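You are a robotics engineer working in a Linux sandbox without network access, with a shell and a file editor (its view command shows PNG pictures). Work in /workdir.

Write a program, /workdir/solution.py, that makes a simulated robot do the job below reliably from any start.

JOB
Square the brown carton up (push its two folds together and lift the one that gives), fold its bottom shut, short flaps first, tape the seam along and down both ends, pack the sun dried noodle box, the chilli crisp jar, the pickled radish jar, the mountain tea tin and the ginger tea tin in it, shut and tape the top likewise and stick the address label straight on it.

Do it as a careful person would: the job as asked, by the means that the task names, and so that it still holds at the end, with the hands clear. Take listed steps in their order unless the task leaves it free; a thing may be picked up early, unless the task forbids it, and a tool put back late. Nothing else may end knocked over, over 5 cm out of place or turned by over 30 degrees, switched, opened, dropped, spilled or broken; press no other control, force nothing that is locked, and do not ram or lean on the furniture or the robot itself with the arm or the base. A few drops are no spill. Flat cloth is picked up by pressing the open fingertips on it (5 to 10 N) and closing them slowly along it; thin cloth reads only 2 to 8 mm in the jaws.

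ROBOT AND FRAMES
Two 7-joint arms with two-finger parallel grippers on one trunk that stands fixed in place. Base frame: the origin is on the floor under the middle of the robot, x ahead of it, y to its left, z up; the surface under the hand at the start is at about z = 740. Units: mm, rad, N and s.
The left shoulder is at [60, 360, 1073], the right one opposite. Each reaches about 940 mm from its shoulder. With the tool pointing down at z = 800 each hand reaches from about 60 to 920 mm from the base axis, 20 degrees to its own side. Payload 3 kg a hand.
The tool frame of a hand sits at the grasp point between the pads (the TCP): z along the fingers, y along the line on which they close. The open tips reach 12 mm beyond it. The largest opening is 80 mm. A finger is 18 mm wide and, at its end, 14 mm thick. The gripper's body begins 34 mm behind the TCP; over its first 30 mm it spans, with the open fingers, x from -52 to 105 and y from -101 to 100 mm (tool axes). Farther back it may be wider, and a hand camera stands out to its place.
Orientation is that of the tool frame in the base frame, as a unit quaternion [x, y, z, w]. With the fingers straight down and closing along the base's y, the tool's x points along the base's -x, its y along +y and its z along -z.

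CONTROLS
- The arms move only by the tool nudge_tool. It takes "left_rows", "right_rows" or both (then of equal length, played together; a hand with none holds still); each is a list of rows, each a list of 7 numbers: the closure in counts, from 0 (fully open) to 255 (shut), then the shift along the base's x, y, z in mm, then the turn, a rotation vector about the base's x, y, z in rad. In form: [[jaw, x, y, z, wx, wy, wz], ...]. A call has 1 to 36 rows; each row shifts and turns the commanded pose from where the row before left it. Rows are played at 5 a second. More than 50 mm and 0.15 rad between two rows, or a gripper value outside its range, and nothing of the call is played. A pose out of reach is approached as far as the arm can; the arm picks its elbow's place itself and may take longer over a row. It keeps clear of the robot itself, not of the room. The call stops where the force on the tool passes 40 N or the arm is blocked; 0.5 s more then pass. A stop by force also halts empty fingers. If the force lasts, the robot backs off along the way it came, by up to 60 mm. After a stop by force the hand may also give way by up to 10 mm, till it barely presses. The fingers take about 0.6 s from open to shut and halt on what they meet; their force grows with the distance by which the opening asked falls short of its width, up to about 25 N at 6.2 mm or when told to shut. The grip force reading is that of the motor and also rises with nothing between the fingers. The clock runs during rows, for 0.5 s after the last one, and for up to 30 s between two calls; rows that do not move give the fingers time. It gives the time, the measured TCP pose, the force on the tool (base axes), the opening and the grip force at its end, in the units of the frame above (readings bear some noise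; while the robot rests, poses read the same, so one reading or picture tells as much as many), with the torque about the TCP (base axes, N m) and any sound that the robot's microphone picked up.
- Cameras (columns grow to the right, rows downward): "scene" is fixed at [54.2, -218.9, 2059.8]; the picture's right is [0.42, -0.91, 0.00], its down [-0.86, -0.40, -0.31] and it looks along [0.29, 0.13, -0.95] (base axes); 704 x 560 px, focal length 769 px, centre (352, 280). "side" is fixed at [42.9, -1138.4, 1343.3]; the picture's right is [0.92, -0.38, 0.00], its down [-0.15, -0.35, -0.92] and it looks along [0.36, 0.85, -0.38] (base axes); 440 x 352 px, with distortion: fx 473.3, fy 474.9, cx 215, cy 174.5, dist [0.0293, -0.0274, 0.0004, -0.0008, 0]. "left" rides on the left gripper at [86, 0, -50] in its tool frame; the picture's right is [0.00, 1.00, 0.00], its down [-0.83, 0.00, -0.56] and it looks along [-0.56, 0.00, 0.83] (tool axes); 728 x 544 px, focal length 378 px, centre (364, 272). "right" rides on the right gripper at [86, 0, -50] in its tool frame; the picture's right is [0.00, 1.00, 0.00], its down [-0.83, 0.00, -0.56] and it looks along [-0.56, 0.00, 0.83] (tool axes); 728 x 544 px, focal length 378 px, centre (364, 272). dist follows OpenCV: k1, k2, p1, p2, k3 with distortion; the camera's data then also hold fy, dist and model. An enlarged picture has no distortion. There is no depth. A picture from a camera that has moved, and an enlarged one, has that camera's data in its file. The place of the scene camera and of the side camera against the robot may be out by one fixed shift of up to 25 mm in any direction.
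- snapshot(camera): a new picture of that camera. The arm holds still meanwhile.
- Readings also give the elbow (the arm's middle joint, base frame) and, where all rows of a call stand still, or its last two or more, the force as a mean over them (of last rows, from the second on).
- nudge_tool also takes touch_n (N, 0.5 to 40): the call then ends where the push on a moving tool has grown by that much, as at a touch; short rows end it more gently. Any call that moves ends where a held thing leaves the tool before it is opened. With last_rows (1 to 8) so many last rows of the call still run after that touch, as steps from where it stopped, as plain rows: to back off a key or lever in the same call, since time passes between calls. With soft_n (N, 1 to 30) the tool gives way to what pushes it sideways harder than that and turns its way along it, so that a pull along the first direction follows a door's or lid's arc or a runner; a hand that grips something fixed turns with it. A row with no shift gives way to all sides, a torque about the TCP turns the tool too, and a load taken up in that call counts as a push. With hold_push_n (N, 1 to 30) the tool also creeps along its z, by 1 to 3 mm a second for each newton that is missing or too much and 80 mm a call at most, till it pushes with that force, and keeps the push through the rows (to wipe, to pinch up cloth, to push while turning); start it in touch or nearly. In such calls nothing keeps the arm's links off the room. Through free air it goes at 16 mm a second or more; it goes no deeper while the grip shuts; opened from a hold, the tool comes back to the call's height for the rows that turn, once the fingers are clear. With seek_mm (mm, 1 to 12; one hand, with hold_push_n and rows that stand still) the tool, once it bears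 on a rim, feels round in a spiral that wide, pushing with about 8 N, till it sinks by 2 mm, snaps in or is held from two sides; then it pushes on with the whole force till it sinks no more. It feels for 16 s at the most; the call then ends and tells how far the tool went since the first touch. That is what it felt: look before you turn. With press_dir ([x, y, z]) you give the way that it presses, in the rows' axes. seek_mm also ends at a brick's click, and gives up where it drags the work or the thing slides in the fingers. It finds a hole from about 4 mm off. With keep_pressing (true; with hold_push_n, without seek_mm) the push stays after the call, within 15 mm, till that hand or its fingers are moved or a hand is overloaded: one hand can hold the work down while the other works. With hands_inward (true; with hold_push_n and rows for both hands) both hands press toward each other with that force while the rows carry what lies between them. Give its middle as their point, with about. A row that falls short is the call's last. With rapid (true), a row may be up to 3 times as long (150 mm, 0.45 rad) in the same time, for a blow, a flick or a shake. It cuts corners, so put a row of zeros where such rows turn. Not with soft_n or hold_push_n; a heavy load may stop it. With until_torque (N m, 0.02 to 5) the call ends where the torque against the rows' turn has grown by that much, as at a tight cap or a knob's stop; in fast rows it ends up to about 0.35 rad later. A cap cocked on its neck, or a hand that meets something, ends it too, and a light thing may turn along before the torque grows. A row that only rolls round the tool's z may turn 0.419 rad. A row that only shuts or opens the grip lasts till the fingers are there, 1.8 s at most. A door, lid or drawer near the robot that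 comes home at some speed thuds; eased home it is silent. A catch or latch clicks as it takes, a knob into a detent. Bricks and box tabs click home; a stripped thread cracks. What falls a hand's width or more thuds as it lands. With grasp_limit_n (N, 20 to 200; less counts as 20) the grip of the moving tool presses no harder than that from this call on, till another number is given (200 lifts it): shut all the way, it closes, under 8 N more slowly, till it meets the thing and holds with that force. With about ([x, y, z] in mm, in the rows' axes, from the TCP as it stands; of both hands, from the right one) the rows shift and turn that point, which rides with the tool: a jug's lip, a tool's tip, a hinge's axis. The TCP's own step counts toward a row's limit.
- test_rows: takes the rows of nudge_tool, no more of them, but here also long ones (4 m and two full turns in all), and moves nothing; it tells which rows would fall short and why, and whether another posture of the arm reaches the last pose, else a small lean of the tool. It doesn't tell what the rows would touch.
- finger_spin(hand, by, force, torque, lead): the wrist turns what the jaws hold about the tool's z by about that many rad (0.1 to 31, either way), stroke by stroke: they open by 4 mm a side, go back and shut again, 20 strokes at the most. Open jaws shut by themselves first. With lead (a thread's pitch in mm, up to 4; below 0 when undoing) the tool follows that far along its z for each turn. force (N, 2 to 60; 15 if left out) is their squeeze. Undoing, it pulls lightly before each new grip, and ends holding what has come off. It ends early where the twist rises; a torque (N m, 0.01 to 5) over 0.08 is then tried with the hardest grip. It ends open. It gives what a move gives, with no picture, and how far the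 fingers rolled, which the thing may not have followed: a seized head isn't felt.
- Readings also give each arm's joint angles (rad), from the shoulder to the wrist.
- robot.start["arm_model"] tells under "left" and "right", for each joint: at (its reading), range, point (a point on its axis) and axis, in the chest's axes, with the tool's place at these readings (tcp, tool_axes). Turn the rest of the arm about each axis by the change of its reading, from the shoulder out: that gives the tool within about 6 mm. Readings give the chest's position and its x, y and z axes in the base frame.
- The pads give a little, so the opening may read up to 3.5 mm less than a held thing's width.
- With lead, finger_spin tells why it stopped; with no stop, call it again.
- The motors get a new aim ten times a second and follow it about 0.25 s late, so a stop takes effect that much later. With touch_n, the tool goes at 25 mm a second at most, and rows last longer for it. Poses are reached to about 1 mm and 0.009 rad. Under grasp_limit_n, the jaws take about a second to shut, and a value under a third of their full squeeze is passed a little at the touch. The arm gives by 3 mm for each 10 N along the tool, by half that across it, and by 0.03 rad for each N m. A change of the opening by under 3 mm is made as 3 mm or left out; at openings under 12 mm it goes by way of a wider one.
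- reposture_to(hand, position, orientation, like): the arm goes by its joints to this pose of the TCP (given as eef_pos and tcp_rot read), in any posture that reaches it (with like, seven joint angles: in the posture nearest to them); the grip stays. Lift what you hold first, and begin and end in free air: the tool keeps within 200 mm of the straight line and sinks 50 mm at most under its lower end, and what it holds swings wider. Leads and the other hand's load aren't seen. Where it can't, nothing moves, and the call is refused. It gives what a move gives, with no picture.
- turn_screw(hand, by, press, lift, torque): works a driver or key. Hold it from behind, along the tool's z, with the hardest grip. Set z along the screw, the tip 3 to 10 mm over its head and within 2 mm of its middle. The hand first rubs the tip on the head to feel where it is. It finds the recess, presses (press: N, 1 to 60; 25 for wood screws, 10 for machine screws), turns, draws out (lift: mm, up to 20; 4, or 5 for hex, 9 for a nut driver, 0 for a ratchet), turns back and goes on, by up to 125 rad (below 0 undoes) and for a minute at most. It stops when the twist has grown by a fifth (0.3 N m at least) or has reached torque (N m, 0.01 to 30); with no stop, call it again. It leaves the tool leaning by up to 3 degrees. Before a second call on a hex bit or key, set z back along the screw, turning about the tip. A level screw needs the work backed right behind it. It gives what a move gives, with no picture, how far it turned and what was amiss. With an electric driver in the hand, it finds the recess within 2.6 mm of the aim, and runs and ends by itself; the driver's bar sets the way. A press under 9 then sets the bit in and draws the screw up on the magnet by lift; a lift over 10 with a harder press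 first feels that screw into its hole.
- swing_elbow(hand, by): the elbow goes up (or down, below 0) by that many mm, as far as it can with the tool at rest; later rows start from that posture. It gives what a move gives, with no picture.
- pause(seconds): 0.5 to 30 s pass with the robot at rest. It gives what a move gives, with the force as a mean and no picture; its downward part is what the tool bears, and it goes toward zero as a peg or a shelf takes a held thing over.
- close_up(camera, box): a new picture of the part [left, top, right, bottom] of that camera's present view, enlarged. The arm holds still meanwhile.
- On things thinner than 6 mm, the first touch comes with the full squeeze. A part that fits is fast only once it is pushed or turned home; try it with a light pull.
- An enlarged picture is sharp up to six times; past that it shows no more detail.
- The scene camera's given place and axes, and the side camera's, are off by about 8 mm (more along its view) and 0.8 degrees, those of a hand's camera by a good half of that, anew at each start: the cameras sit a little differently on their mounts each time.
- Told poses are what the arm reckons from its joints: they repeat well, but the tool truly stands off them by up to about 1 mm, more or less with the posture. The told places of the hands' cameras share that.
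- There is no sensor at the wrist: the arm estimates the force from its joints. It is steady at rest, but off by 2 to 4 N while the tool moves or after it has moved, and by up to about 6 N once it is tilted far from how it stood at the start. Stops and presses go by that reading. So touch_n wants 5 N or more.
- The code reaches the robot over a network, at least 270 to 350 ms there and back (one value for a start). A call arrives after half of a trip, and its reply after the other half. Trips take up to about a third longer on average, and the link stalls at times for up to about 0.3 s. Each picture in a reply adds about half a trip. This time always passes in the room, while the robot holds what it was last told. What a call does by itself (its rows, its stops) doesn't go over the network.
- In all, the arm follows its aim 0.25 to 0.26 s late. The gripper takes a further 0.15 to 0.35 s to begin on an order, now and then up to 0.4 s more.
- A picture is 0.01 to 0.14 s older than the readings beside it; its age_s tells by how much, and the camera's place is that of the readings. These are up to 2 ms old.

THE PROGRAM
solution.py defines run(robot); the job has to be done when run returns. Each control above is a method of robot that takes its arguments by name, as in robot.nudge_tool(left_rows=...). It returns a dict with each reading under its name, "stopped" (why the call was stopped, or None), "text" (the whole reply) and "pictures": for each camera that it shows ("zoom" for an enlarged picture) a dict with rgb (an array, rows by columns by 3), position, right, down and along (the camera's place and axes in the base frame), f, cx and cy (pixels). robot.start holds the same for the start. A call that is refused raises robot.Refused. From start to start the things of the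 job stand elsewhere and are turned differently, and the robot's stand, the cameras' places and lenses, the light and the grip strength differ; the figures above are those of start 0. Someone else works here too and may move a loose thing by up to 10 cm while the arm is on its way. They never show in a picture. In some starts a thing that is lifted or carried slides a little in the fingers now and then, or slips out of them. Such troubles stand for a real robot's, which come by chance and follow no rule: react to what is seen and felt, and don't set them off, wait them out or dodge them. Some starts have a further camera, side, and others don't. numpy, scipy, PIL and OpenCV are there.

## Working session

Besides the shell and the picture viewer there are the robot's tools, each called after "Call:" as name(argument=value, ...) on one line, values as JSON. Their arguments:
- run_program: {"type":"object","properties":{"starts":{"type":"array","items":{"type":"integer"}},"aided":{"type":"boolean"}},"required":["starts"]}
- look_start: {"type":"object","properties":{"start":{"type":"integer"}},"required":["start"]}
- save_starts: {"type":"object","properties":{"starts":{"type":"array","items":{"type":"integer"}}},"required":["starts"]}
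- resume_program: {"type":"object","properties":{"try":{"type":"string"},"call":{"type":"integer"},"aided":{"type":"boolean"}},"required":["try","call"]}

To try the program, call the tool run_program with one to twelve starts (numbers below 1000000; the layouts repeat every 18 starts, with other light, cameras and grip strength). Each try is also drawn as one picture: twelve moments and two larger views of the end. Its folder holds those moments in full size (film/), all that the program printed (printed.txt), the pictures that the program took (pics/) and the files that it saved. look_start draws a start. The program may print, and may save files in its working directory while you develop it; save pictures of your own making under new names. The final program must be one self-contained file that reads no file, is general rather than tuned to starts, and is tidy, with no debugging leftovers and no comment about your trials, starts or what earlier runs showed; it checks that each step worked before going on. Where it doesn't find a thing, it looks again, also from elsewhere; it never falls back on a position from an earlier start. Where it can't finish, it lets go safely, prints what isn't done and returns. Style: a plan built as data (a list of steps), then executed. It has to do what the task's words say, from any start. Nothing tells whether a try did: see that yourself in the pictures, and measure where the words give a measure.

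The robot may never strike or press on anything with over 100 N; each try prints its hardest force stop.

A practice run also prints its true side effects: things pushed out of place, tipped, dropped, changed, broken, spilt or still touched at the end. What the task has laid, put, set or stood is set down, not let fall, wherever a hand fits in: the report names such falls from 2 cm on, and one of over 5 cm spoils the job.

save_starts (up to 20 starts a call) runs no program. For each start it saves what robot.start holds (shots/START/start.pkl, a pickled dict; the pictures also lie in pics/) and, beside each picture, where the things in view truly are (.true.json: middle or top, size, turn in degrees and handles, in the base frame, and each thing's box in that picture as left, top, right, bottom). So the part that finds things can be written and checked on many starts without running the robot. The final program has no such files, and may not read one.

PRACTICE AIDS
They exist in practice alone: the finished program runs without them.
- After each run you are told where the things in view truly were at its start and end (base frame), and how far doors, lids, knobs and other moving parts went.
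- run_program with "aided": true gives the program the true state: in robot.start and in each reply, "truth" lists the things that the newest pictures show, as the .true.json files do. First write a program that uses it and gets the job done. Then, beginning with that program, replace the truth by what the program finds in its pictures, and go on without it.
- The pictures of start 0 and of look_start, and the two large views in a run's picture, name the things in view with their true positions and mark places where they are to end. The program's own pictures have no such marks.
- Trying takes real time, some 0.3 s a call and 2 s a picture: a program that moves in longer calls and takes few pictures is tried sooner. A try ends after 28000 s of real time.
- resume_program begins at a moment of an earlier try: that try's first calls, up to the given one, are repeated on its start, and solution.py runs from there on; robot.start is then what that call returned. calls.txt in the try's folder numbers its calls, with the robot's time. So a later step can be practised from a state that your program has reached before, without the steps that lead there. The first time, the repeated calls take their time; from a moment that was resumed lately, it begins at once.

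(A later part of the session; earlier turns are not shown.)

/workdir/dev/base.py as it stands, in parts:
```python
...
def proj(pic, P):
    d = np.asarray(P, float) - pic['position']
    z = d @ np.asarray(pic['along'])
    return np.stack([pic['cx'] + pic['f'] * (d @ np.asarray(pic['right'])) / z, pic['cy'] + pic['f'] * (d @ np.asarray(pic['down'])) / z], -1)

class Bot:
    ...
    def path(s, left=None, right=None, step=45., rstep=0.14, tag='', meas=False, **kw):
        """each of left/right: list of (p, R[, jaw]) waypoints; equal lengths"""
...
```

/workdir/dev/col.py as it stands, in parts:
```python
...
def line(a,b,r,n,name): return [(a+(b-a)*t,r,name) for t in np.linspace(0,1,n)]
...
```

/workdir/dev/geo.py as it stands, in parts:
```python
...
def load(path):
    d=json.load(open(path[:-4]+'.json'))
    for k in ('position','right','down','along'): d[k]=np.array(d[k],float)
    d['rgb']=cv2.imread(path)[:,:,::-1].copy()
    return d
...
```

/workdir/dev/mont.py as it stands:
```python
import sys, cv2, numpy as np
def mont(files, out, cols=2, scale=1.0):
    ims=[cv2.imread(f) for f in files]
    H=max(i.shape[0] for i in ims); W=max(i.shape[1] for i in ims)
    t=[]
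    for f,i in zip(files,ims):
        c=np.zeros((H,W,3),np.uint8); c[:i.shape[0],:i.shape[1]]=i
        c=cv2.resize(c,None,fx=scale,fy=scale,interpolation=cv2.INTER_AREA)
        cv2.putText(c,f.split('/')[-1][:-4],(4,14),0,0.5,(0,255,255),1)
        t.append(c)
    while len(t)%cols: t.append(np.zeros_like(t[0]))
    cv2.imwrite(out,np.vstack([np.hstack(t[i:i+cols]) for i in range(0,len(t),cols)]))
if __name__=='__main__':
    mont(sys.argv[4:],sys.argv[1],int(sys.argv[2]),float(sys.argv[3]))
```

View /workdir/start0/pics/000_scene.png

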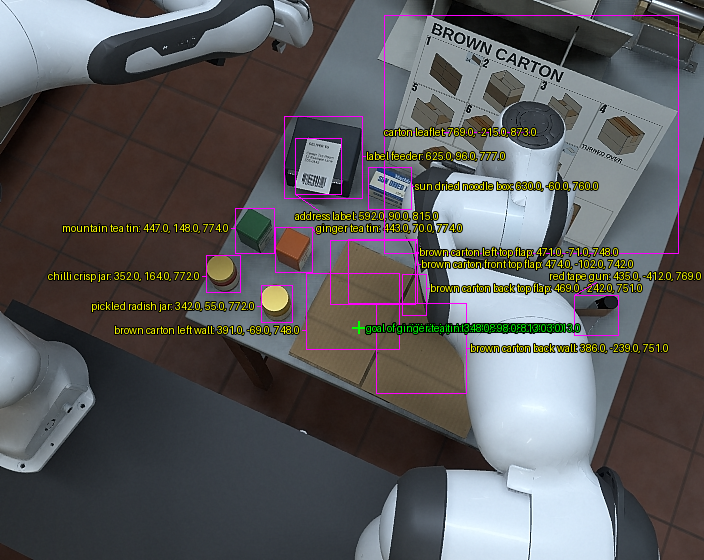

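View /workdir/start0/pics/000_side.png

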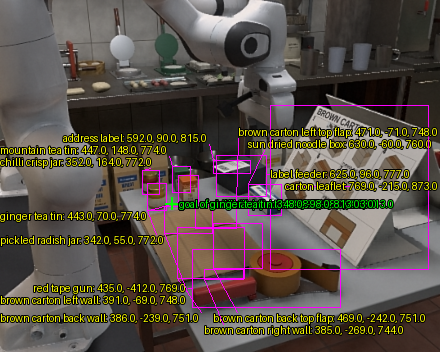

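```bash
cd /workdir; for r in 042 046 047 049; do echo "=== $r"; sed -n '/^def run/,$p' runs/${r}_start11/solution.py; done; ls pics | head -50
```

```text
=== 042
def run(robot):
    b = Bot(robot); B = Box(b, 'bottom'); b.jaw['left'] = 0
    def look():
        b.snap('side', ('bottom', 'left wall'), box=[60, 60, 330, 300]); print('      ', b.T.get('brown carton', {}).get('centre'))
    def F(a, s=1, r=54, v=-91):
        Rr = rot(Y, -a * s)
        return B.P(*(V(70 * s, 0, 48) + Rr @ V(2 * s, v, r))), B.Q @ Rr @ fzx(Y, Z)
    RH = B.Q @ fzx(-Z, -X); RT = B.Q @ fzx(-Z, Y); RL = B.Q @ rot(Y, 25) @ fzx(-Z, -X)
    def H(h): return at(B.P(36, 60, 52 + h), RL, [-8, 0, 12])
    b.path(left=[(B.P(-38, 0, 150), RH), H(95) + (255,), H(40)]); b.path(left=[H(21)], step=8); look()
    b.path(right=[F(60) + (215,)]); b.path(right=[F(60, v=-135)], step=15); look()
    b.path(left=[H(-1)], step=6); look()
    b.path(right=[F(0, -1, v=-140) + (120,), F(0, -1)], step=25); b.path(right=[F(0, -1) + (255,)])
    b.path(right=[F(a, -1) for a in np.linspace(0, 60, 11)[1:]]); look(); b.joints()
    b.path(left=[H(75) + (0,), (B.P(0, 70, 48 + 12 + 75), RT), (B.P(0, 70, 48 + 12 + 50), RT)], step=30); look()
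    b.path(left=[(B.P(0, 70, 48 + 12 + 22), RT)], step=8)
    b.path(right=[F(60, -1) + (215,)]); b.path(right=[F(60, -1, v=-170)], step=15); look()
    b.path(left=[(B.P(0, 70, 48 + 12 + 4), RT)], step=5); look()
    b.path(left=[(B.P(0, 70, 48 + 12 + 0), RT)], step=5)
    b.go('right', b.cmd['right'][0] + V(0, -100, 150)); B.look()
=== 046
def run(robot):
    b = Bot(robot); b.jaw['left'] = 130
    b.path(left=[(b.cmd['left'][0] + V(0, 0, 40), None)], step=10); B = Box(b, 'bottom')
    RL = B.Q @ rot(X, -35) @ fzx(-Z, Y)
    b.path(left=[at(B.P(0, 70, 52 + 40), RL, [8, 0, 12]), at(B.P(0, 70, 52 - 2), RL, [8, 0, 12])], step=8); B.look()
    box = [160, 130, 300, 270]
    b.path(right=[gun(B, -130, 2, 90)]); gunlook(b, B, box=box)
    b.path(right=[gun(B, -108, 2, 90)], step=3, touch_n=6); gunlook(b, B, box=box); print(B.Q.T @ (b.pose('right')[0] + b.pose('right')[1] @ ROLLER - B.c))
    b.path(right=[gun(B, -110, 2, 90), gun(B, -110, 25, 90)], step=4); gunlook(b, B, box=box)
    b.path(right=[gun(B, -110, 48, 90)], step=4); gunlook(b, B, box=box)
=== 047
def run(robot):
    b = Bot(robot); b.jaw['left'] = 130; B = Box(b, 'bottom')
    box = [160, 120, 300, 260]
    def rel(): print('   roller', B.Q.T @ (b.pose('right')[0] + b.pose('right')[1] @ ROLLER - B.c))
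    b.path(right=[gun(B, -125, 48, 90), gun(B, -125, 2, 90)])
    b.path(right=[gun(B, -98, 2, 90)], step=3); rel(); print(b.last['right_ft_torque'])
    b.path(right=[gun(B, -98, 40, 90)], step=4); gunlook(b, B, box=box)
    b.path(right=[gun(B, -125, 40, 90), gun(B, -125, 80, 90), gun(B, -95, 80, 75)], step=20)
    b.path(right=[gun(B, -95, 59, 75)], step=3); rel()
    b.path(right=[gun(B, -50, 59, 75)], step=5); gunlook(b, B, box=box)
    b.path(right=[gun(B, -50, 80, 75), gun(B, -95, 80, 110)], step=20); gunlook(b, B, box=box)
    b.path(right=[gun(B, -95, 59, 110)], step=3); rel()
    b.path(right=[gun(B, -40, 59, 110)], step=5); gunlook(b, B, box=box)
=== 049
def run(robot):
    b = Bot(robot); b.jaw['left'] = 130; B = Box(b, 'bottom')
    box = [140, 60, 320, 240]
    def chk():
        r = b.r.close_up(camera='side', box=box); T = {t['name']: t for t in r['truth']}; p, R = b.pose('right')
        if 'red tape gun' in T: print('     in hand', R.T @ (V(*T['red tape gun']['centre']) - p), R.T @ (V(*T['red tape gun']['handles'][0]) - p), b.last['right_ft_torque'], b.last['right_gripper_force'])
    chk()
    for k in range(8):
        b.path(right=[gun(B, -95, 59 - k % 3, 75)], step=3); chk()
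        if b.last['right_grip_width'] < 10: break
        b.path(right=[gun(B, -95, 80, 75)], step=20)
    chk()
lay.png
m.png
m2.png
m28.png
scenes0.png
scenes1.png
scenes2.png
```

```bash
cd /workdir; ls runs/047_start11 runs/047_start11/pics runs/047_start11/film; cat runs/047_start11/calls.txt | tail -22; python3 -c "
import json
d=json.load(open('shots/11/pics/000_scene.true.json'))
for t in (d if isinstance(d,list) else d.get('things',d)): print(t)
"
```

```text
runs/047_start11:
calls.txt
film
film.png
pics
printed.txt
solution.py

runs/047_start11/film:
00_257s.png
01_257s.png
02_273s.png
03_273s.png
04_273s.png
05_288s.png
06_288s.png
07_304s.png
08_304s.png
09_304s.png
10_305s.png
11_305s.png

runs/047_start11/pics:
200_zoom.json
200_zoom.png
201_zoom.json
201_zoom.png
205_zoom.json
205_zoom.png
210_zoom.json
210_zoom.png
212_zoom.json
212_zoom.png
217_zoom.json
217_zoom.png
147 264.5 s close_up
148 267.1 s nudge_tool
149 267.4 s close_up
150 269.9 s nudge_tool
151 270.3 s close_up
152 272.6 s nudge_tool
153 272.9 s close_up
154 273.4 s close_up
155 275.2 s nudge_tool
156 278.0 s nudge_tool
157 280.9 s nudge_tool
158 281.3 s close_up
159 284.1 s nudge_tool
160 286.3 s nudge_tool
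161 288.4 s nudge_tool
162 288.7 s close_up
163 289.9 s nudge_tool
164 290.3 s close_up
165 298.5 s nudge_tool
166 301.0 s nudge_tool
167 304.0 s nudge_tool
168 304.4 s close_up
{'name': 'brown carton', 'centre': [378.0, -52.0, 742.0], 'size': [200.0, 96.0, 4.0], 'yaw': -90.0, 'tilt': 0, 'foot_top_z': [740.0, 743.0], 'box': [308, 264, 397, 336]}
{'name': 'sun dried noodle box', 'centre': [630.0, -45.0, 760.0], 'size': [116.0, 44.0, 40.0], 'yaw': -90.0, 'tilt': 0, 'foot_top_z': [740.0, 780.0], 'box': [202, 171, 261, 244]}
{'name': 'brown carton inside', 'top': [336.0, -52.0, 813.0], 'size': [188.0, 128.0], 'yaw': -90.0}
{'name': 'chilli crisp jar', 'centre': [311.0, 208.0, 772.0], 'size': [50.0, 50.0, 64.0], 'yaw': -33.0, 'tilt': 0, 'foot_top_z': [740.0, 804.0], 'box': [304, 408, 337, 442]}
{'name': 'pickled radish jar', 'centre': [332.0, 110.0, 772.0], 'size': [50.0, 50.0, 64.0], 'yaw': 99.0, 'tilt': 0, 'foot_top_z': [740.0, 804.0], 'box': [323, 346, 355, 382]}
{'name': 'mountain tea tin', 'centre': [460.0, 184.0, 774.0], 'size': [47.0, 47.0, 68.0], 'yaw': -88.0, 'tilt': 0, 'foot_top_z': [740.0, 808.0], 'box': [225, 345, 268, 388]}
{'name': 'ginger tea tin', 'centre': [518.0, 116.0, 774.0], 'size': [47.0, 47.0, 68.0], 'yaw': -79.0, 'tilt': 0, 'foot_top_z': [740.0, 808.0], 'box': [216, 292, 258, 334]}
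{'name': 'address label', 'centre': [625.0, 143.0, 815.0], 'size': [62.0, 100.0, 0.0], 'yaw': -86.0, 'tilt': 0, 'foot_top_z': [814.0, 816.0], 'box': [135, 261, 204, 316]}
{'name': 'carton leaflet', 'centre': [774.0, -150.0, 873.0], 'size': [420.0, 193.0, 265.0], 'yaw': -90.0, 'tilt': 0, 'foot_top_z': [740.0, 1005.0], 'box': [35, 0, 299, 247]}
{'name': 'brown carton back top flap', 'centre': [462.0, -192.0, 751.0], 'handles': [[489.0, -192.0, 751.0]], 'moves': 'turns', 'axis': [0.0, 1.0, 0.0], 'pivot': [426.0, -192.0, 751.0], 'now': 0.0, 'shut_open': [90.0, 0.0], 'box': [313, 132, 398, 237]}
{'name': 'red tape gun', 'centre': [500.0, -369.0, 769.0], 'size': [307.0, 125.0, 58.0], 'yaw': 7.0, 'tilt': 0, 'foot_top_z': [740.0, 798.0], 'handles': [[409.0, -398.0, 769.0]], 'box': [316, 32, 468, 123]}
{'name': 'brown carton right top flap', 'centre': [458.0, -222.0, 744.0], 'handles': [[485.0, -222.0, 744.0]], 'moves': 'turns', 'axis': [0.0, -1.0, 0.03], 'pivot': [422.0, -222.0, 744.0], 'now': -0.0, 'shut_open': [90.0, 0.0]}
{'name': 'brown carton front top flap', 'centre': [461.0, -52.0, 742.0], 'handles': [[489.0, -52.0, 742.0]], 'moves': 'turns', 'axis': [0.0, -1.0, 0.0], 'pivot': [426.0, -52.0, 742.0], 'now': 0.0, 'shut_open': [90.0, 0.0], 'box': [274, 220, 347, 307]}
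{'name': 'brown carton left top flap', 'centre': [457.0, -22.0, 748.0], 'handles': [[485.0, -22.0, 748.0]], 'moves': 'turns', 'axis': [0.0, 1.0, -0.03], 'pivot': [422.0, -22.0, 748.0], 'now': 0.0, 'shut_open': [90.0, 0.0], 'box': [275, 223, 348, 307]}
{'name': 'brown carton back wall', 'centre': [378.0, -192.0, 751.0], 'moves': 'turns', 'axis': [-1.0, 0.0, 0.0], 'pivot': [378.0, -292.0, 749.0], 'now': 178.0, 'shut_open': [90.0, 0.0], 'box': [347, 148, 448, 264]}
{'name': 'brown carton right wall', 'centre': [378.0, -222.0, 744.0], 'moves': 'turns', 'axis': [-1.0, 0.0, 0.0], 'pivot': [378.0, -152.0, 743.0], 'now': 2.0, 'shut_open': [90.0, 0.0]}
```

View /workdir/runs/047_start11/film.png

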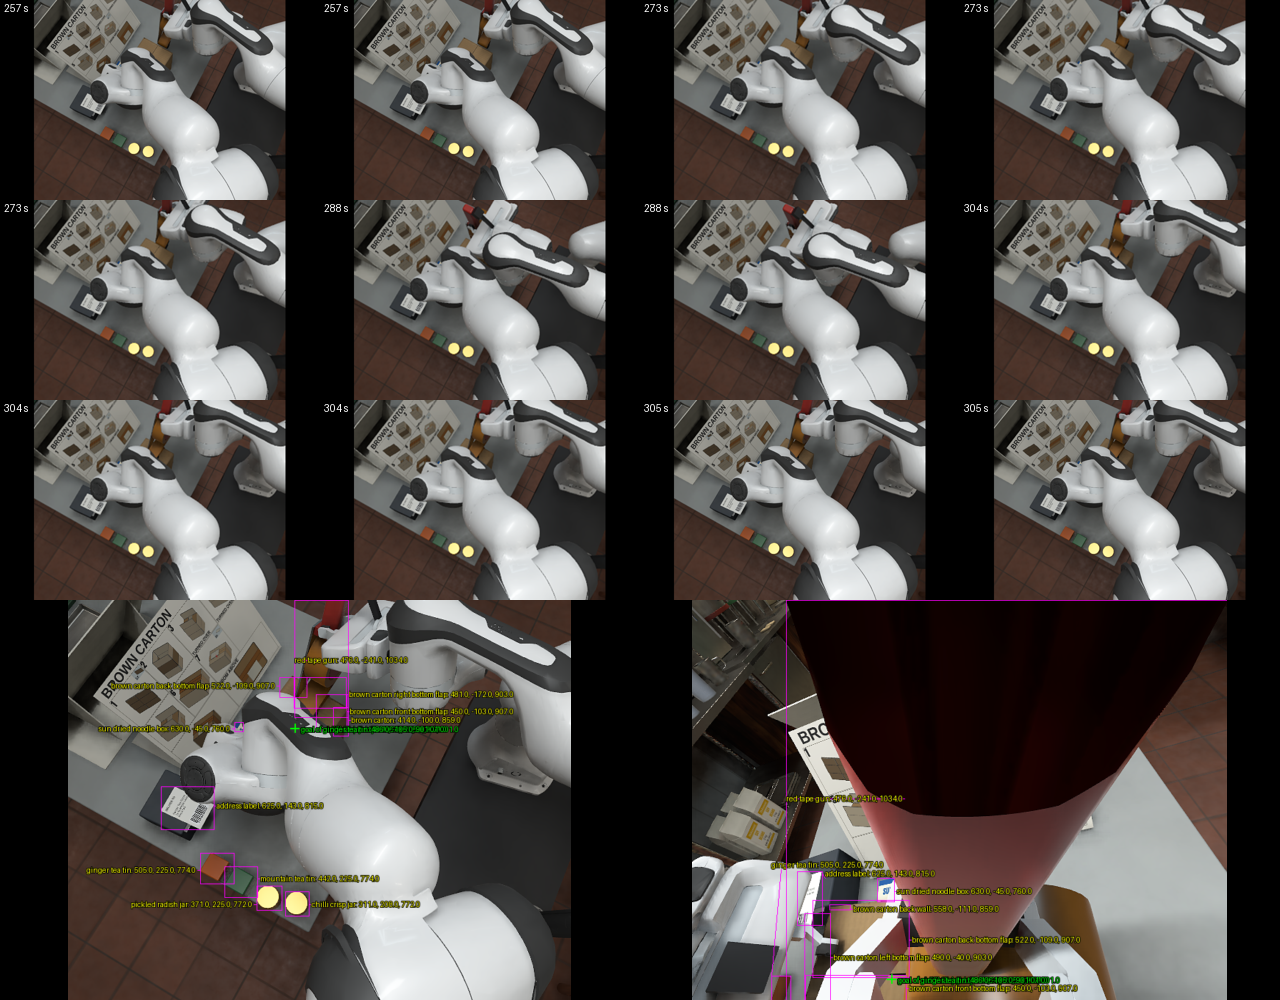

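```bash
cd /workdir; for r in 043 044 045; do echo "=== $r"; sed -n '/^def run/,$p' runs/${r}_start11/solution.py; done; ls runs/002_start0/pics runs/003_start0/pics | head -60
```

```text
=== 043
def run(robot):
    b = Bot(robot); B = Box(b, 'bottom'); b.jaw['left'] = 0; b.jaw['right'] = 100
    RL = B.Q @ rot(X, -35) @ fzx(-Z, Y); RT = B.Q @ fzx(-Z, Y)
    b.path(left=[(B.P(0, 70, 48 + 12 + 14), RT), (B.P(0, 70, 48 + 12 + 18), RT, 130)], step=8)
    b.path(left=[at(B.P(0, 88, 52 + 15), RL, [8, 0, 12]), at(B.P(0, 88, 52 - 5), RL, [8, 0, 12])], step=8); gunlook(b, B)
    Rg = rot(Z, 7) @ fzx(-Z, -X); g = V(409, -398, 769) + rot(Z, 7) @ V(47, 0, 0)
    b.path(right=[(g + V(0, 0, 250), Rg), (g + V(0, 0, 60), Rg)]); b.joints()
    b.path(right=[(g, Rg)], step=15); b.path(right=[(g, Rg, 255)])
    b.path(right=[(g + V(0, 0, 20), Rg), (g + V(0, 0, 120), Rg)], step=10); gunlook(b, B); b.snap('right', ('tape',))
    b.path(right=[gun(B, -230, 30, 60, 30), gun(B, -170, 2, 90), gun(B, -135, 2, 90)], step=30); b.joints(); gunlook(b, B); b.snap('right', ('tape',))
=== 044
def run(robot):
    b = Bot(robot); B = Box(b, 'bottom'); b.jaw['left'] = 0; b.jaw['right'] = 100
    RL = B.Q @ rot(X, -35) @ fzx(-Z, Y); RT = B.Q @ fzx(-Z, Y)
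    b.path(left=[(B.P(0, 70, 48 + 12 + 14), RT), (B.P(0, 70, 48 + 12 + 45), RT, 130)], step=8)
    b.path(left=[at(B.P(0, 70, 52 + 40), RL, [8, 0, 12]), at(B.P(0, 70, 52 - 2), RL, [8, 0, 12])], step=8)
    Rg = rot(Z, 7) @ DROOP.T.T.T @ fzx(-Z, -X); Rg = rot(Z, 7) @ fzx(-Z, -X) @ rot(Y, -16); g = V(409, -398, 769) + rot(Z, 7) @ V(47, 0, 0)
    b.path(right=[(g + V(0, 0, 250), Rg), (g + V(0, 0, 60), Rg)]); b.joints()
    b.path(right=[(g, Rg)], step=15); b.path(right=[(g, Rg, 255)])
    b.path(right=[(g + V(0, 0, 20), Rg), (g + V(0, 0, 120), Rg)], step=10); B.look()
    b.path(right=[gun(B, -230, 30, 60, 30), gun(B, -170, 2, 90), gun(B, -135, 2, 90)], step=30); b.joints()
    box = [160, 130, 300, 270]
    gunlook(b, B, box=box)
    b.path(right=[gun(B, -108, 2, 90)], step=3, touch_n=6); gunlook(b, B, box=box); print(B.Q.T @ (b.pose('right')[0] + b.pose('right')[1] @ ROLLER - B.c))
    b.path(right=[gun(B, -112, 2, 90), gun(B, -112, 25, 90)], step=4); gunlook(b, B, box=box)
    b.path(right=[gun(B, -112, 52, 90)], step=4); gunlook(b, B, box=box)
=== 045
def run(robot):
    b = Bot(robot); B = Box(b, 'bottom'); b.jaw['left'] = 130
    p0, R0 = b.cmd['right']; p1, R1 = gun(B, -230, 30, 60, 30); o = Rot.from_matrix(R1 @ R0.T).as_rotvec()
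    for k in (0, .1, .2, .3, .4, .6, 1):
        b.go('right', p0 + (p1 - p0) * k, Rot.from_rotvec(o * k).as_matrix() @ R0, step=30)
        b.snap('side', ('tape',), box=[130, 60, 350, 280]); p, R = b.pose('right')
        if 'red tape gun' in b.T: print(R.T @ (V(*b.T['red tape gun']['centre']) - p), b.last['right_ft_torque'], b.last['right_gripper_force'])
        if b.last['stopped']: break
runs/002_start0/pics:
000_left.json
000_left.png
000_right.json
000_right.png
000_scene.json
000_scene.png
000_side.json
000_side.png
003_right.json
003_right.png
004_zoom.json
004_zoom.png
007_right.json
007_right.png
008_side.json
008_side.png
009_zoom.json
009_zoom.png
011_scene.json
011_scene.png
012_zoom.json
012_zoom.png
013_zoom.json
013_zoom.png
014_zoom.json
014_zoom.png
015_zoom.json
015_zoom.png

runs/003_start0/pics:
000_left.json
000_left.png
000_right.json
000_right.png
000_scene.json
000_scene.png
000_side.json
000_side.png
006_right.json
006_right.png
011_right.json
011_right.png
012_zoom.json
012_zoom.png
017_right.json
017_right.png
018_zoom.json
018_zoom.png
023_right.json
023_right.png
024_zoom.json
024_zoom.png
029_right.json
029_right.png
034_right.json
034_right.png
035_zoom.json
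035_zoom.png
```

```bash
cd /workdir; python3 dev/mont.py pics/m.png 2 1.0 runs/002_start0/pics/003_right.png runs/002_start0/pics/004_zoom.png runs/002_start0/pics/007_right.png runs/002_start0/pics/009_zoom.png; python3 dev/mont.py pics/m2.png 3 1.0 runs/047_start11/pics/2*_zoom.png
```

```text
(no output)
```

View /workdir/pics/m.png

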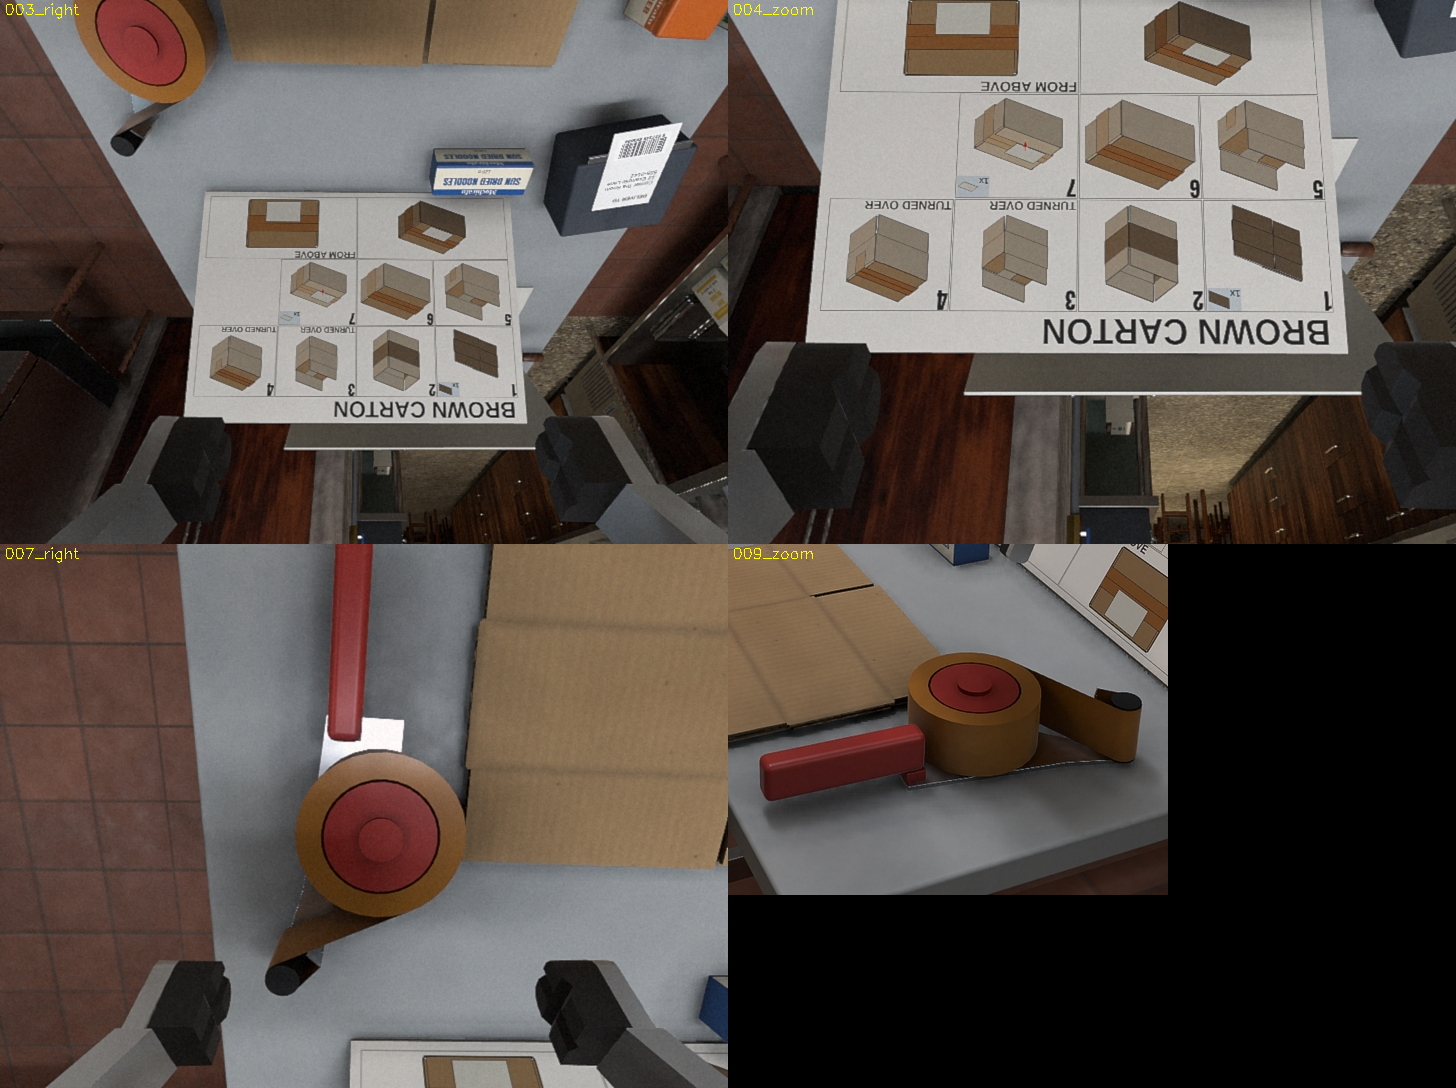

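View /workdir/pics/m2.png

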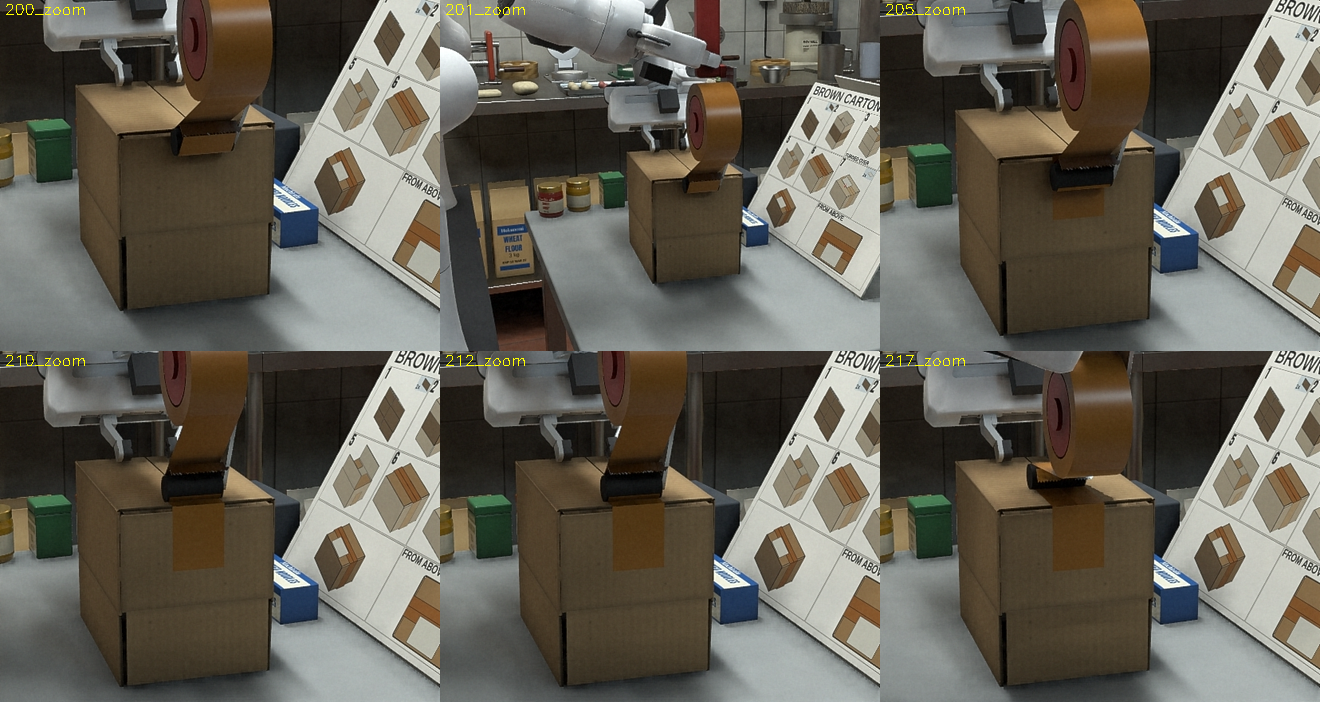

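View /workdir/pics/lay.png

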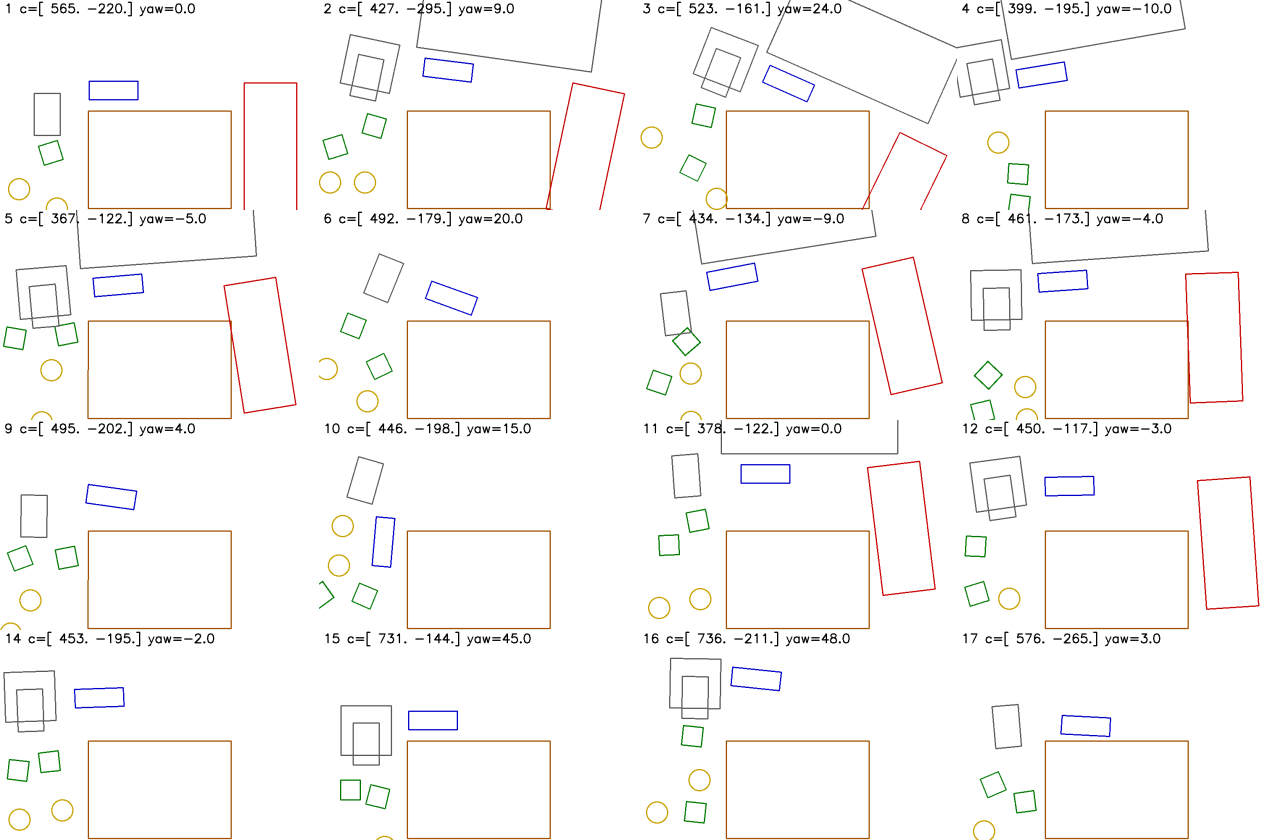

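```bash
cd /workdir; cat > dev/top.py <<'E'
import json,cv2,numpy as np,sys
sys.path.insert(0,'dev')
from base import *
tiles=[]
for s in [int(a) for a in sys.argv[1:]]:
    im=cv2.imread(f'shots/{s}/pics/000_scene.png'); c=json.load(open(f'shots/{s}/pics/000_scene.json'))
    xs,ys=np.meshgrid(np.arange(1150,100,-3.),np.arange(550,-750,-3.),indexing='ij')
    uv=proj(c,np.stack([xs,ys,xs*0+742],-1)).astype(np.float32)
    o=cv2.remap(im,uv[...,0],uv[...,1],cv2.INTER_LINEAR)
    for x in range(200,1100,100): cv2.line(o,(0,(1150-x)//3),(8,(1150-x)//3),(0,255,255)); cv2.putText(o,str(x),(10,(1150-x)//3+4),0,.33,(0,255,255))
    for y in range(-600,600,200): cv2.putText(o,str(y),((550-y)//3-10,345),0,.33,(0,255,255))
    cv2.putText(o,str(s),(380,25),0,.8,(0,255,255),2); tiles.append(o)
cv2.imwrite('pics/m.png',np.vstack([np.hstack(tiles[i:i+3]) for i in range(0,len(tiles),3)]))
E
python3 dev/top.py 1 2 3 5 10 11 15 16 17
```

```text
(no output)
```

View /workdir/pics/m.png

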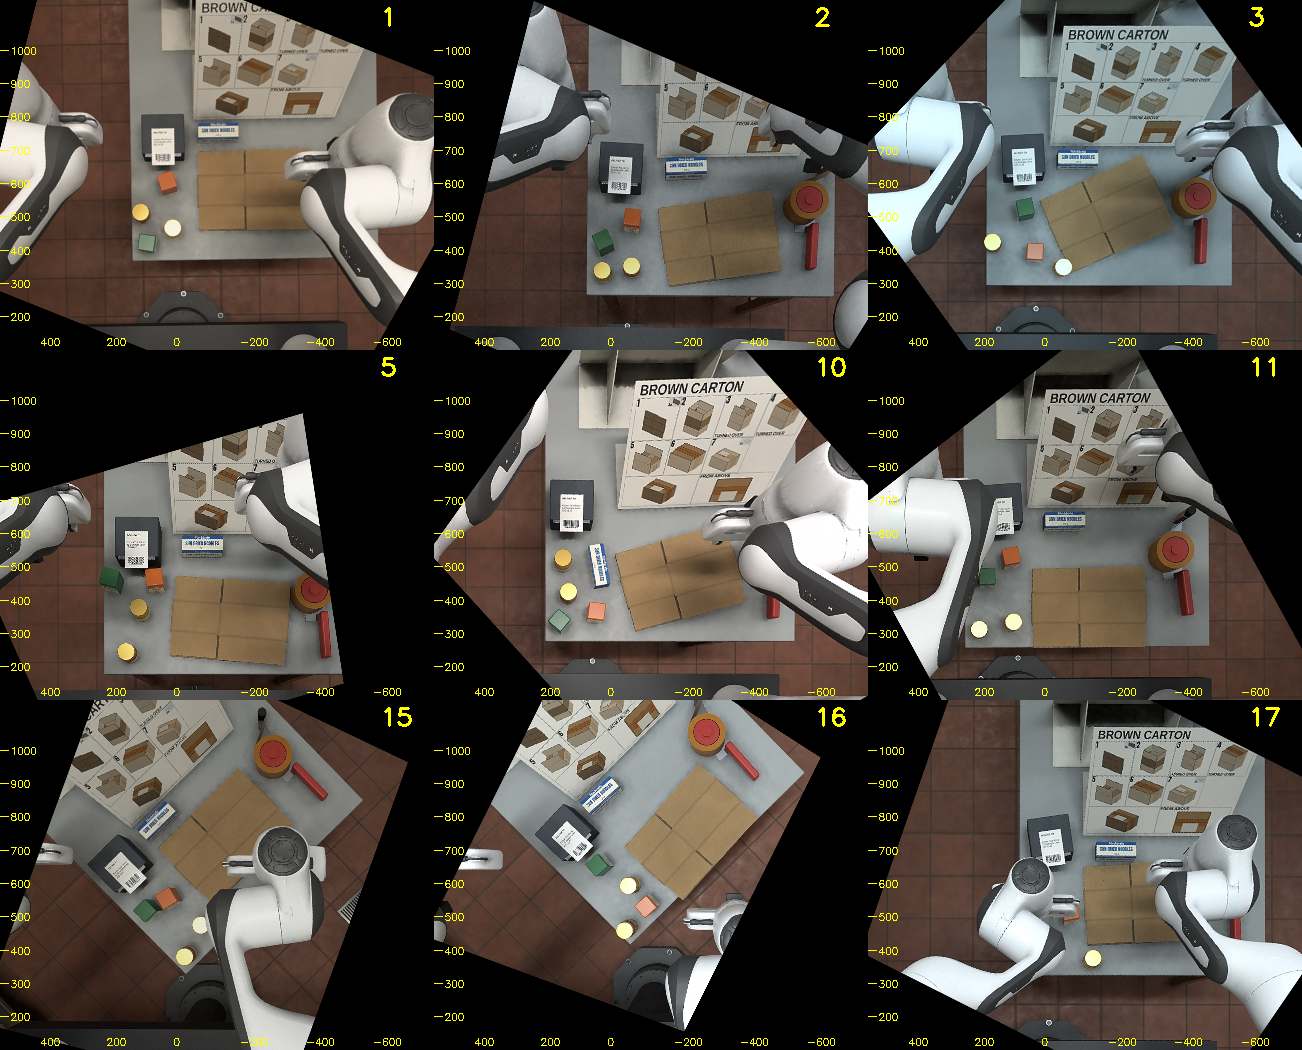

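```bash
cd /workdir; cat dev/k2.py | head -40; python3 - <<'E'
import pickle,numpy as np
st=pickle.load(open('shots/11/start.pkl','rb'))
print({k:v for k,v in st.items() if k not in('pictures','text','arm_model','truth')})
for h in('left','right'): print(h,st['arm_model'][h])
for s in range(18):
    st=pickle.load(open(f'shots/{s}/start.pkl','rb')); print(s,st['chest position'],st['left_eef_pos'],st['right_eef_pos'],list(st['pictures']),np.round(st['pictures']['scene']['position']))
E
```

```text
import sys; sys.path.insert(0,'/workdir/dev')
from base import *
from kin import *
np.set_printoptions(precision=2)
A = arms(11)
HOME = {'left': V(0.17,0.16,0.08,1.87,0,1.11,0.26), 'right': V(0.19,-0.136,0.087,2.363,0.016,0.913,0.267)}
def interp(poses, step=30, rstep=0.1):
    out=[poses[0]]
    for (p0,R0),(p1,R1) in zip(poses,poses[1:]):
        o=Rot.from_matrix(R1@R0.T).as_rotvec(); n=max(1,math.ceil(max(np.linalg.norm(p1-p0)/step,np.linalg.norm(o)/rstep)))
        out+=[(p0+(p1-p0)*k/n,Rot.from_rotvec(o*k/n).as_matrix()@R0) for k in range(1,n+1)]
    return out
def follow(h, poses, q=None, verbose=False):
    a=A[h]; q=HOME[h] if q is None else q
    cur=a.fk(q)[:2]; worst=9; err=0; Q=[]
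    for p,R in poses:
        for pp,RR in interp([cur,(p,R)])[1:]:
            q,e1,e2=a.ik(pp,RR,q,it=15)
            m=np.minimum(q-a.lim[:,0],a.lim[:,1]-q); worst=min(worst,m.min()); err=max(err,e1+100*e2)
        cur=(p,R); Q.append(q)
        if verbose: print(h,p.round(),q,'elbow',a.fk(q)[2][3].round(),'err %.1f'%(e1+100*e2))
    return Q,worst,err
def sols(h,p,R,n=60,seed=0):
    a=A[h]; g=np.random.default_rng(seed); out=[]
    for i in range(n):
        q,e1,e2=a.ik(p,R,g.uniform(a.lim[:,0]*.8,a.lim[:,1]*.8),it=60)
        if e1<1 and e2<.01: out.append((np.minimum(q-a.lim[:,0],a.lim[:,1]-q).min(),q,a.fk(q)[2][3]))
    return sorted(out,key=lambda t:-t[0])
{'stopped': None, 't': 0.0, 'left_eef_pos': [516.7, 316.0, 1094.8], 'left_tcp_rot': [0.0, 1.0, 0.0, 0.0], 'left_force': [0.0, 0.0, 0.0], 'left_ft_torque': [0.0, 0.0, 0.0], 'left_grip_width': 80.2, 'left_gripper_force': 0.1, 'left_joint angles': [0.003, -0.286, 0.086, 2.32, 0.026, 1.108, 0.073], 'left_elbow': [50.0, 353.0, 1399.0], 'right_eef_pos': [657.0, -179.0, 1003.5], 'right_tcp_rot': [0.0, 1.0, 0.0, 0.0], 'right_force': [0.0, 0.0, 0.0], 'right_ft_torque': [0.0, 0.0, 0.0], 'right_grip_width': 80.2, 'right_gripper_force': 0.0, 'right_joint angles': [0.209, 0.291, 0.093, 1.862, -0.031, 0.99, 0.316], 'right_elbow': [224.0, -317.1, 1351.9], 'chest position': [-0.1, -0.1, 1073.2], 'chest axes': [[1.0, 0.0, 0.0], [0.0, 1.0, 0.0], [0.0, 0.0, 1.0]]}
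left {'at': [0.00401, -0.28641, 0.08535, 2.31884, 0.02688, 1.10828, 0.07365], 'range': [[-2.86234, 2.86234], [-1.72788, 1.72788], [-2.86234, 2.86234], [0.10472, 3.03687], [-2.86234, 2.86234], [-0.57596, 3.12414], [-3.64774, 2.07694]], 'point': [[60.0, 360.0, 0.0], [60.0, 360.0, 0.0], [-29.3, 360.4, 303.1], [49.5, 353.0, 326.4], [428.8, 322.7, 228.8], [428.8, 322.7, 228.8], [516.6, 316.2, 121.8]], 'axis': [[0.0, 0.0, -1.0], [0.004, 1.0, 0.0], [0.2825, -0.0011, -0.9593], [0.0857, 0.996, 0.0241], [-0.8925, 0.066, 0.4462], [0.0738, 0.9973, 0.0], [-0.0001, 0.0, 1.0]], 'slides': [False, False, False, False, False, False, False], 'tcp': [516.6, 316.3, 21.8], 'tool_axes': [[-1.0, 0.0003, -0.0001], [0.0003, 1.0, 0.0], [0.0001, 0.0, -1.0]]}
right {'at': [0.20909, 0.29112, 0.09303, 1.86157, -0.03211, 0.98978, 0.31556], 'range': [[-2.86234, 2.86234], [-1.72788, 1.72788], [-2.86234, 2.86234], [0.10472, 3.03687], [-2.86234, 2.86234], [-0.57596, 3.12414], [-3.64774, 2.07694]], 'point': [[60.0, -360.0, 0.0], [60.0, -360.0, 0.0], [148.7, -341.2, 302.7], [224.1, -317.4, 279.1], [573.1, -206.1, 137.5], [573.1, -206.1, 137.5], [656.9, -178.8, 30.6]], 'axis': [[0.0, 0.0, 1.0], [-0.2076, 0.9782, 0.0], [0.2807, 0.0596, 0.9579], [-0.2937, 0.9555, 0.0266], [0.795, 0.2596, -0.5483], [-0.3106, 0.9505, -0.0002], [0.0008, 0.0, -1.0]], 'slides': [False, False, False, False, False, False, False], 'tcp': [657.0, -178.8, -69.4], 'tool_axes': [[-1.0, -0.0002, -0.0008], [-0.0002, 1.0, 0.0], [0.0008, 0.0, -1.0]]}
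0 [-0.0, -0.1, 1073.1] [640.9, 212.8, 1068.5] [522.9, -227.5, 1020.8] ['scene', 'right', 'left', 'side'] [  54. -219. 2060.]
1 [0.1, 0.1, 1072.9] [593.5, 252.4, 1054.9] [522.8, -306.4, 1042.0] ['scene', 'right', 'left', 'side'] [ 326.    9. 1773.]
2 [-0.1, -0.1, 1073.1] [553.8, 104.9, 1011.6] [559.6, -398.6, 996.6] ['scene', 'right', 'left', 'side'] [ 104.  -46. 1714.]
3 [0.1, 0.2, 1073.1] [609.1, 268.2, 1045.5] [560.4, -282.9, 1075.4] ['scene', 'right', 'left', 'side'] [ 264.  130. 1755.]
4 [-0.1, 0.0, 1073.0] [569.0, 144.1, 1075.9] [530.0, -238.5, 1074.6] ['scene', 'right', 'left', 'side'] [  93.   26. 1704.]
5 [-0.1, 0.0, 1073.0] [487.9, 278.4, 1031.3] [504.3, -202.0, 1033.5] ['scene', 'right', 'left', 'side'] [  79.  -50. 1744.]
6 [-0.0, -0.0, 1073.0] [509.4, 189.3, 1066.6] [515.6, -208.4, 989.2] ['scene', 'right', 'left', 'side'] [  55.  -45. 1686.]
7 [0.0, 0.0, 1073.0] [442.4, 261.7, 1095.6] [630.5, -210.1, 1074.3] ['scene', 'right', 'left', 'side'] [ 240.   77. 1749.]
8 [0.0, 0.1, 1072.8] [552.1, 243.3, 988.6] [529.1, -292.3, 1075.8] ['scene', 'right', 'left', 'side'] [ 248.   49. 1762.]
9 [-0.0, -0.0, 1073.0] [494.4, 188.7, 1091.5] [507.2, -209.6, 1060.1] ['scene', 'right', 'left', 'side'] [ 117.   12. 1705.]
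10 [-0.1, 0.1, 1072.8] [627.5, 289.1, 1062.5] [458.0, -231.8, 1007.6] ['scene', 'right', 'left', 'side'] [ 191.  172. 1737.]
11 [-0.1, -0.1, 1073.2] [516.7, 316.0, 1094.8] [657.0, -179.0, 1003.5] ['scene', 'right', 'left', 'side'] [ 242.  238. 1750.]
12 [0.0, -0.1, 1073.0] [548.4, 248.8, 1001.9] [514.6, -189.2, 1080.1] ['scene', 'right', 'left', 'side'] [ 308.   43. 1779.]
13 [0.0, 0.1, 1073.0] [596.0, 227.3, 1096.3] [505.4, -237.6, 992.5] ['scene', 'right', 'left', 'side'] [ 254.  109. 1727.]
14 [0.1, -0.1, 1073.2] [559.8, 196.5, 1059.9] [482.3, -233.1, 1080.2] ['scene', 'right', 'left', 'side'] [ 494.  -46. 1748.]
15 [0.1, 0.1, 1073.0] [636.0, 245.3, 987.0] [613.6, -281.9, 1001.9] ['scene', 'right', 'left', 'side'] [ 544. -250. 1763.]
16 [-0.0, -0.1, 1073.0] [641.0, 217.9, 1083.6] [523.6, -322.1, 988.1] ['scene', 'right', 'left', 'side'] [ 628. -284. 1763.]
17 [-0.0, -0.0, 1073.1] [482.0, 55.6, 992.1] [551.7, -303.6, 1014.9] ['scene', 'right', 'left', 'side'] [ 198.   33. 2064.]
```

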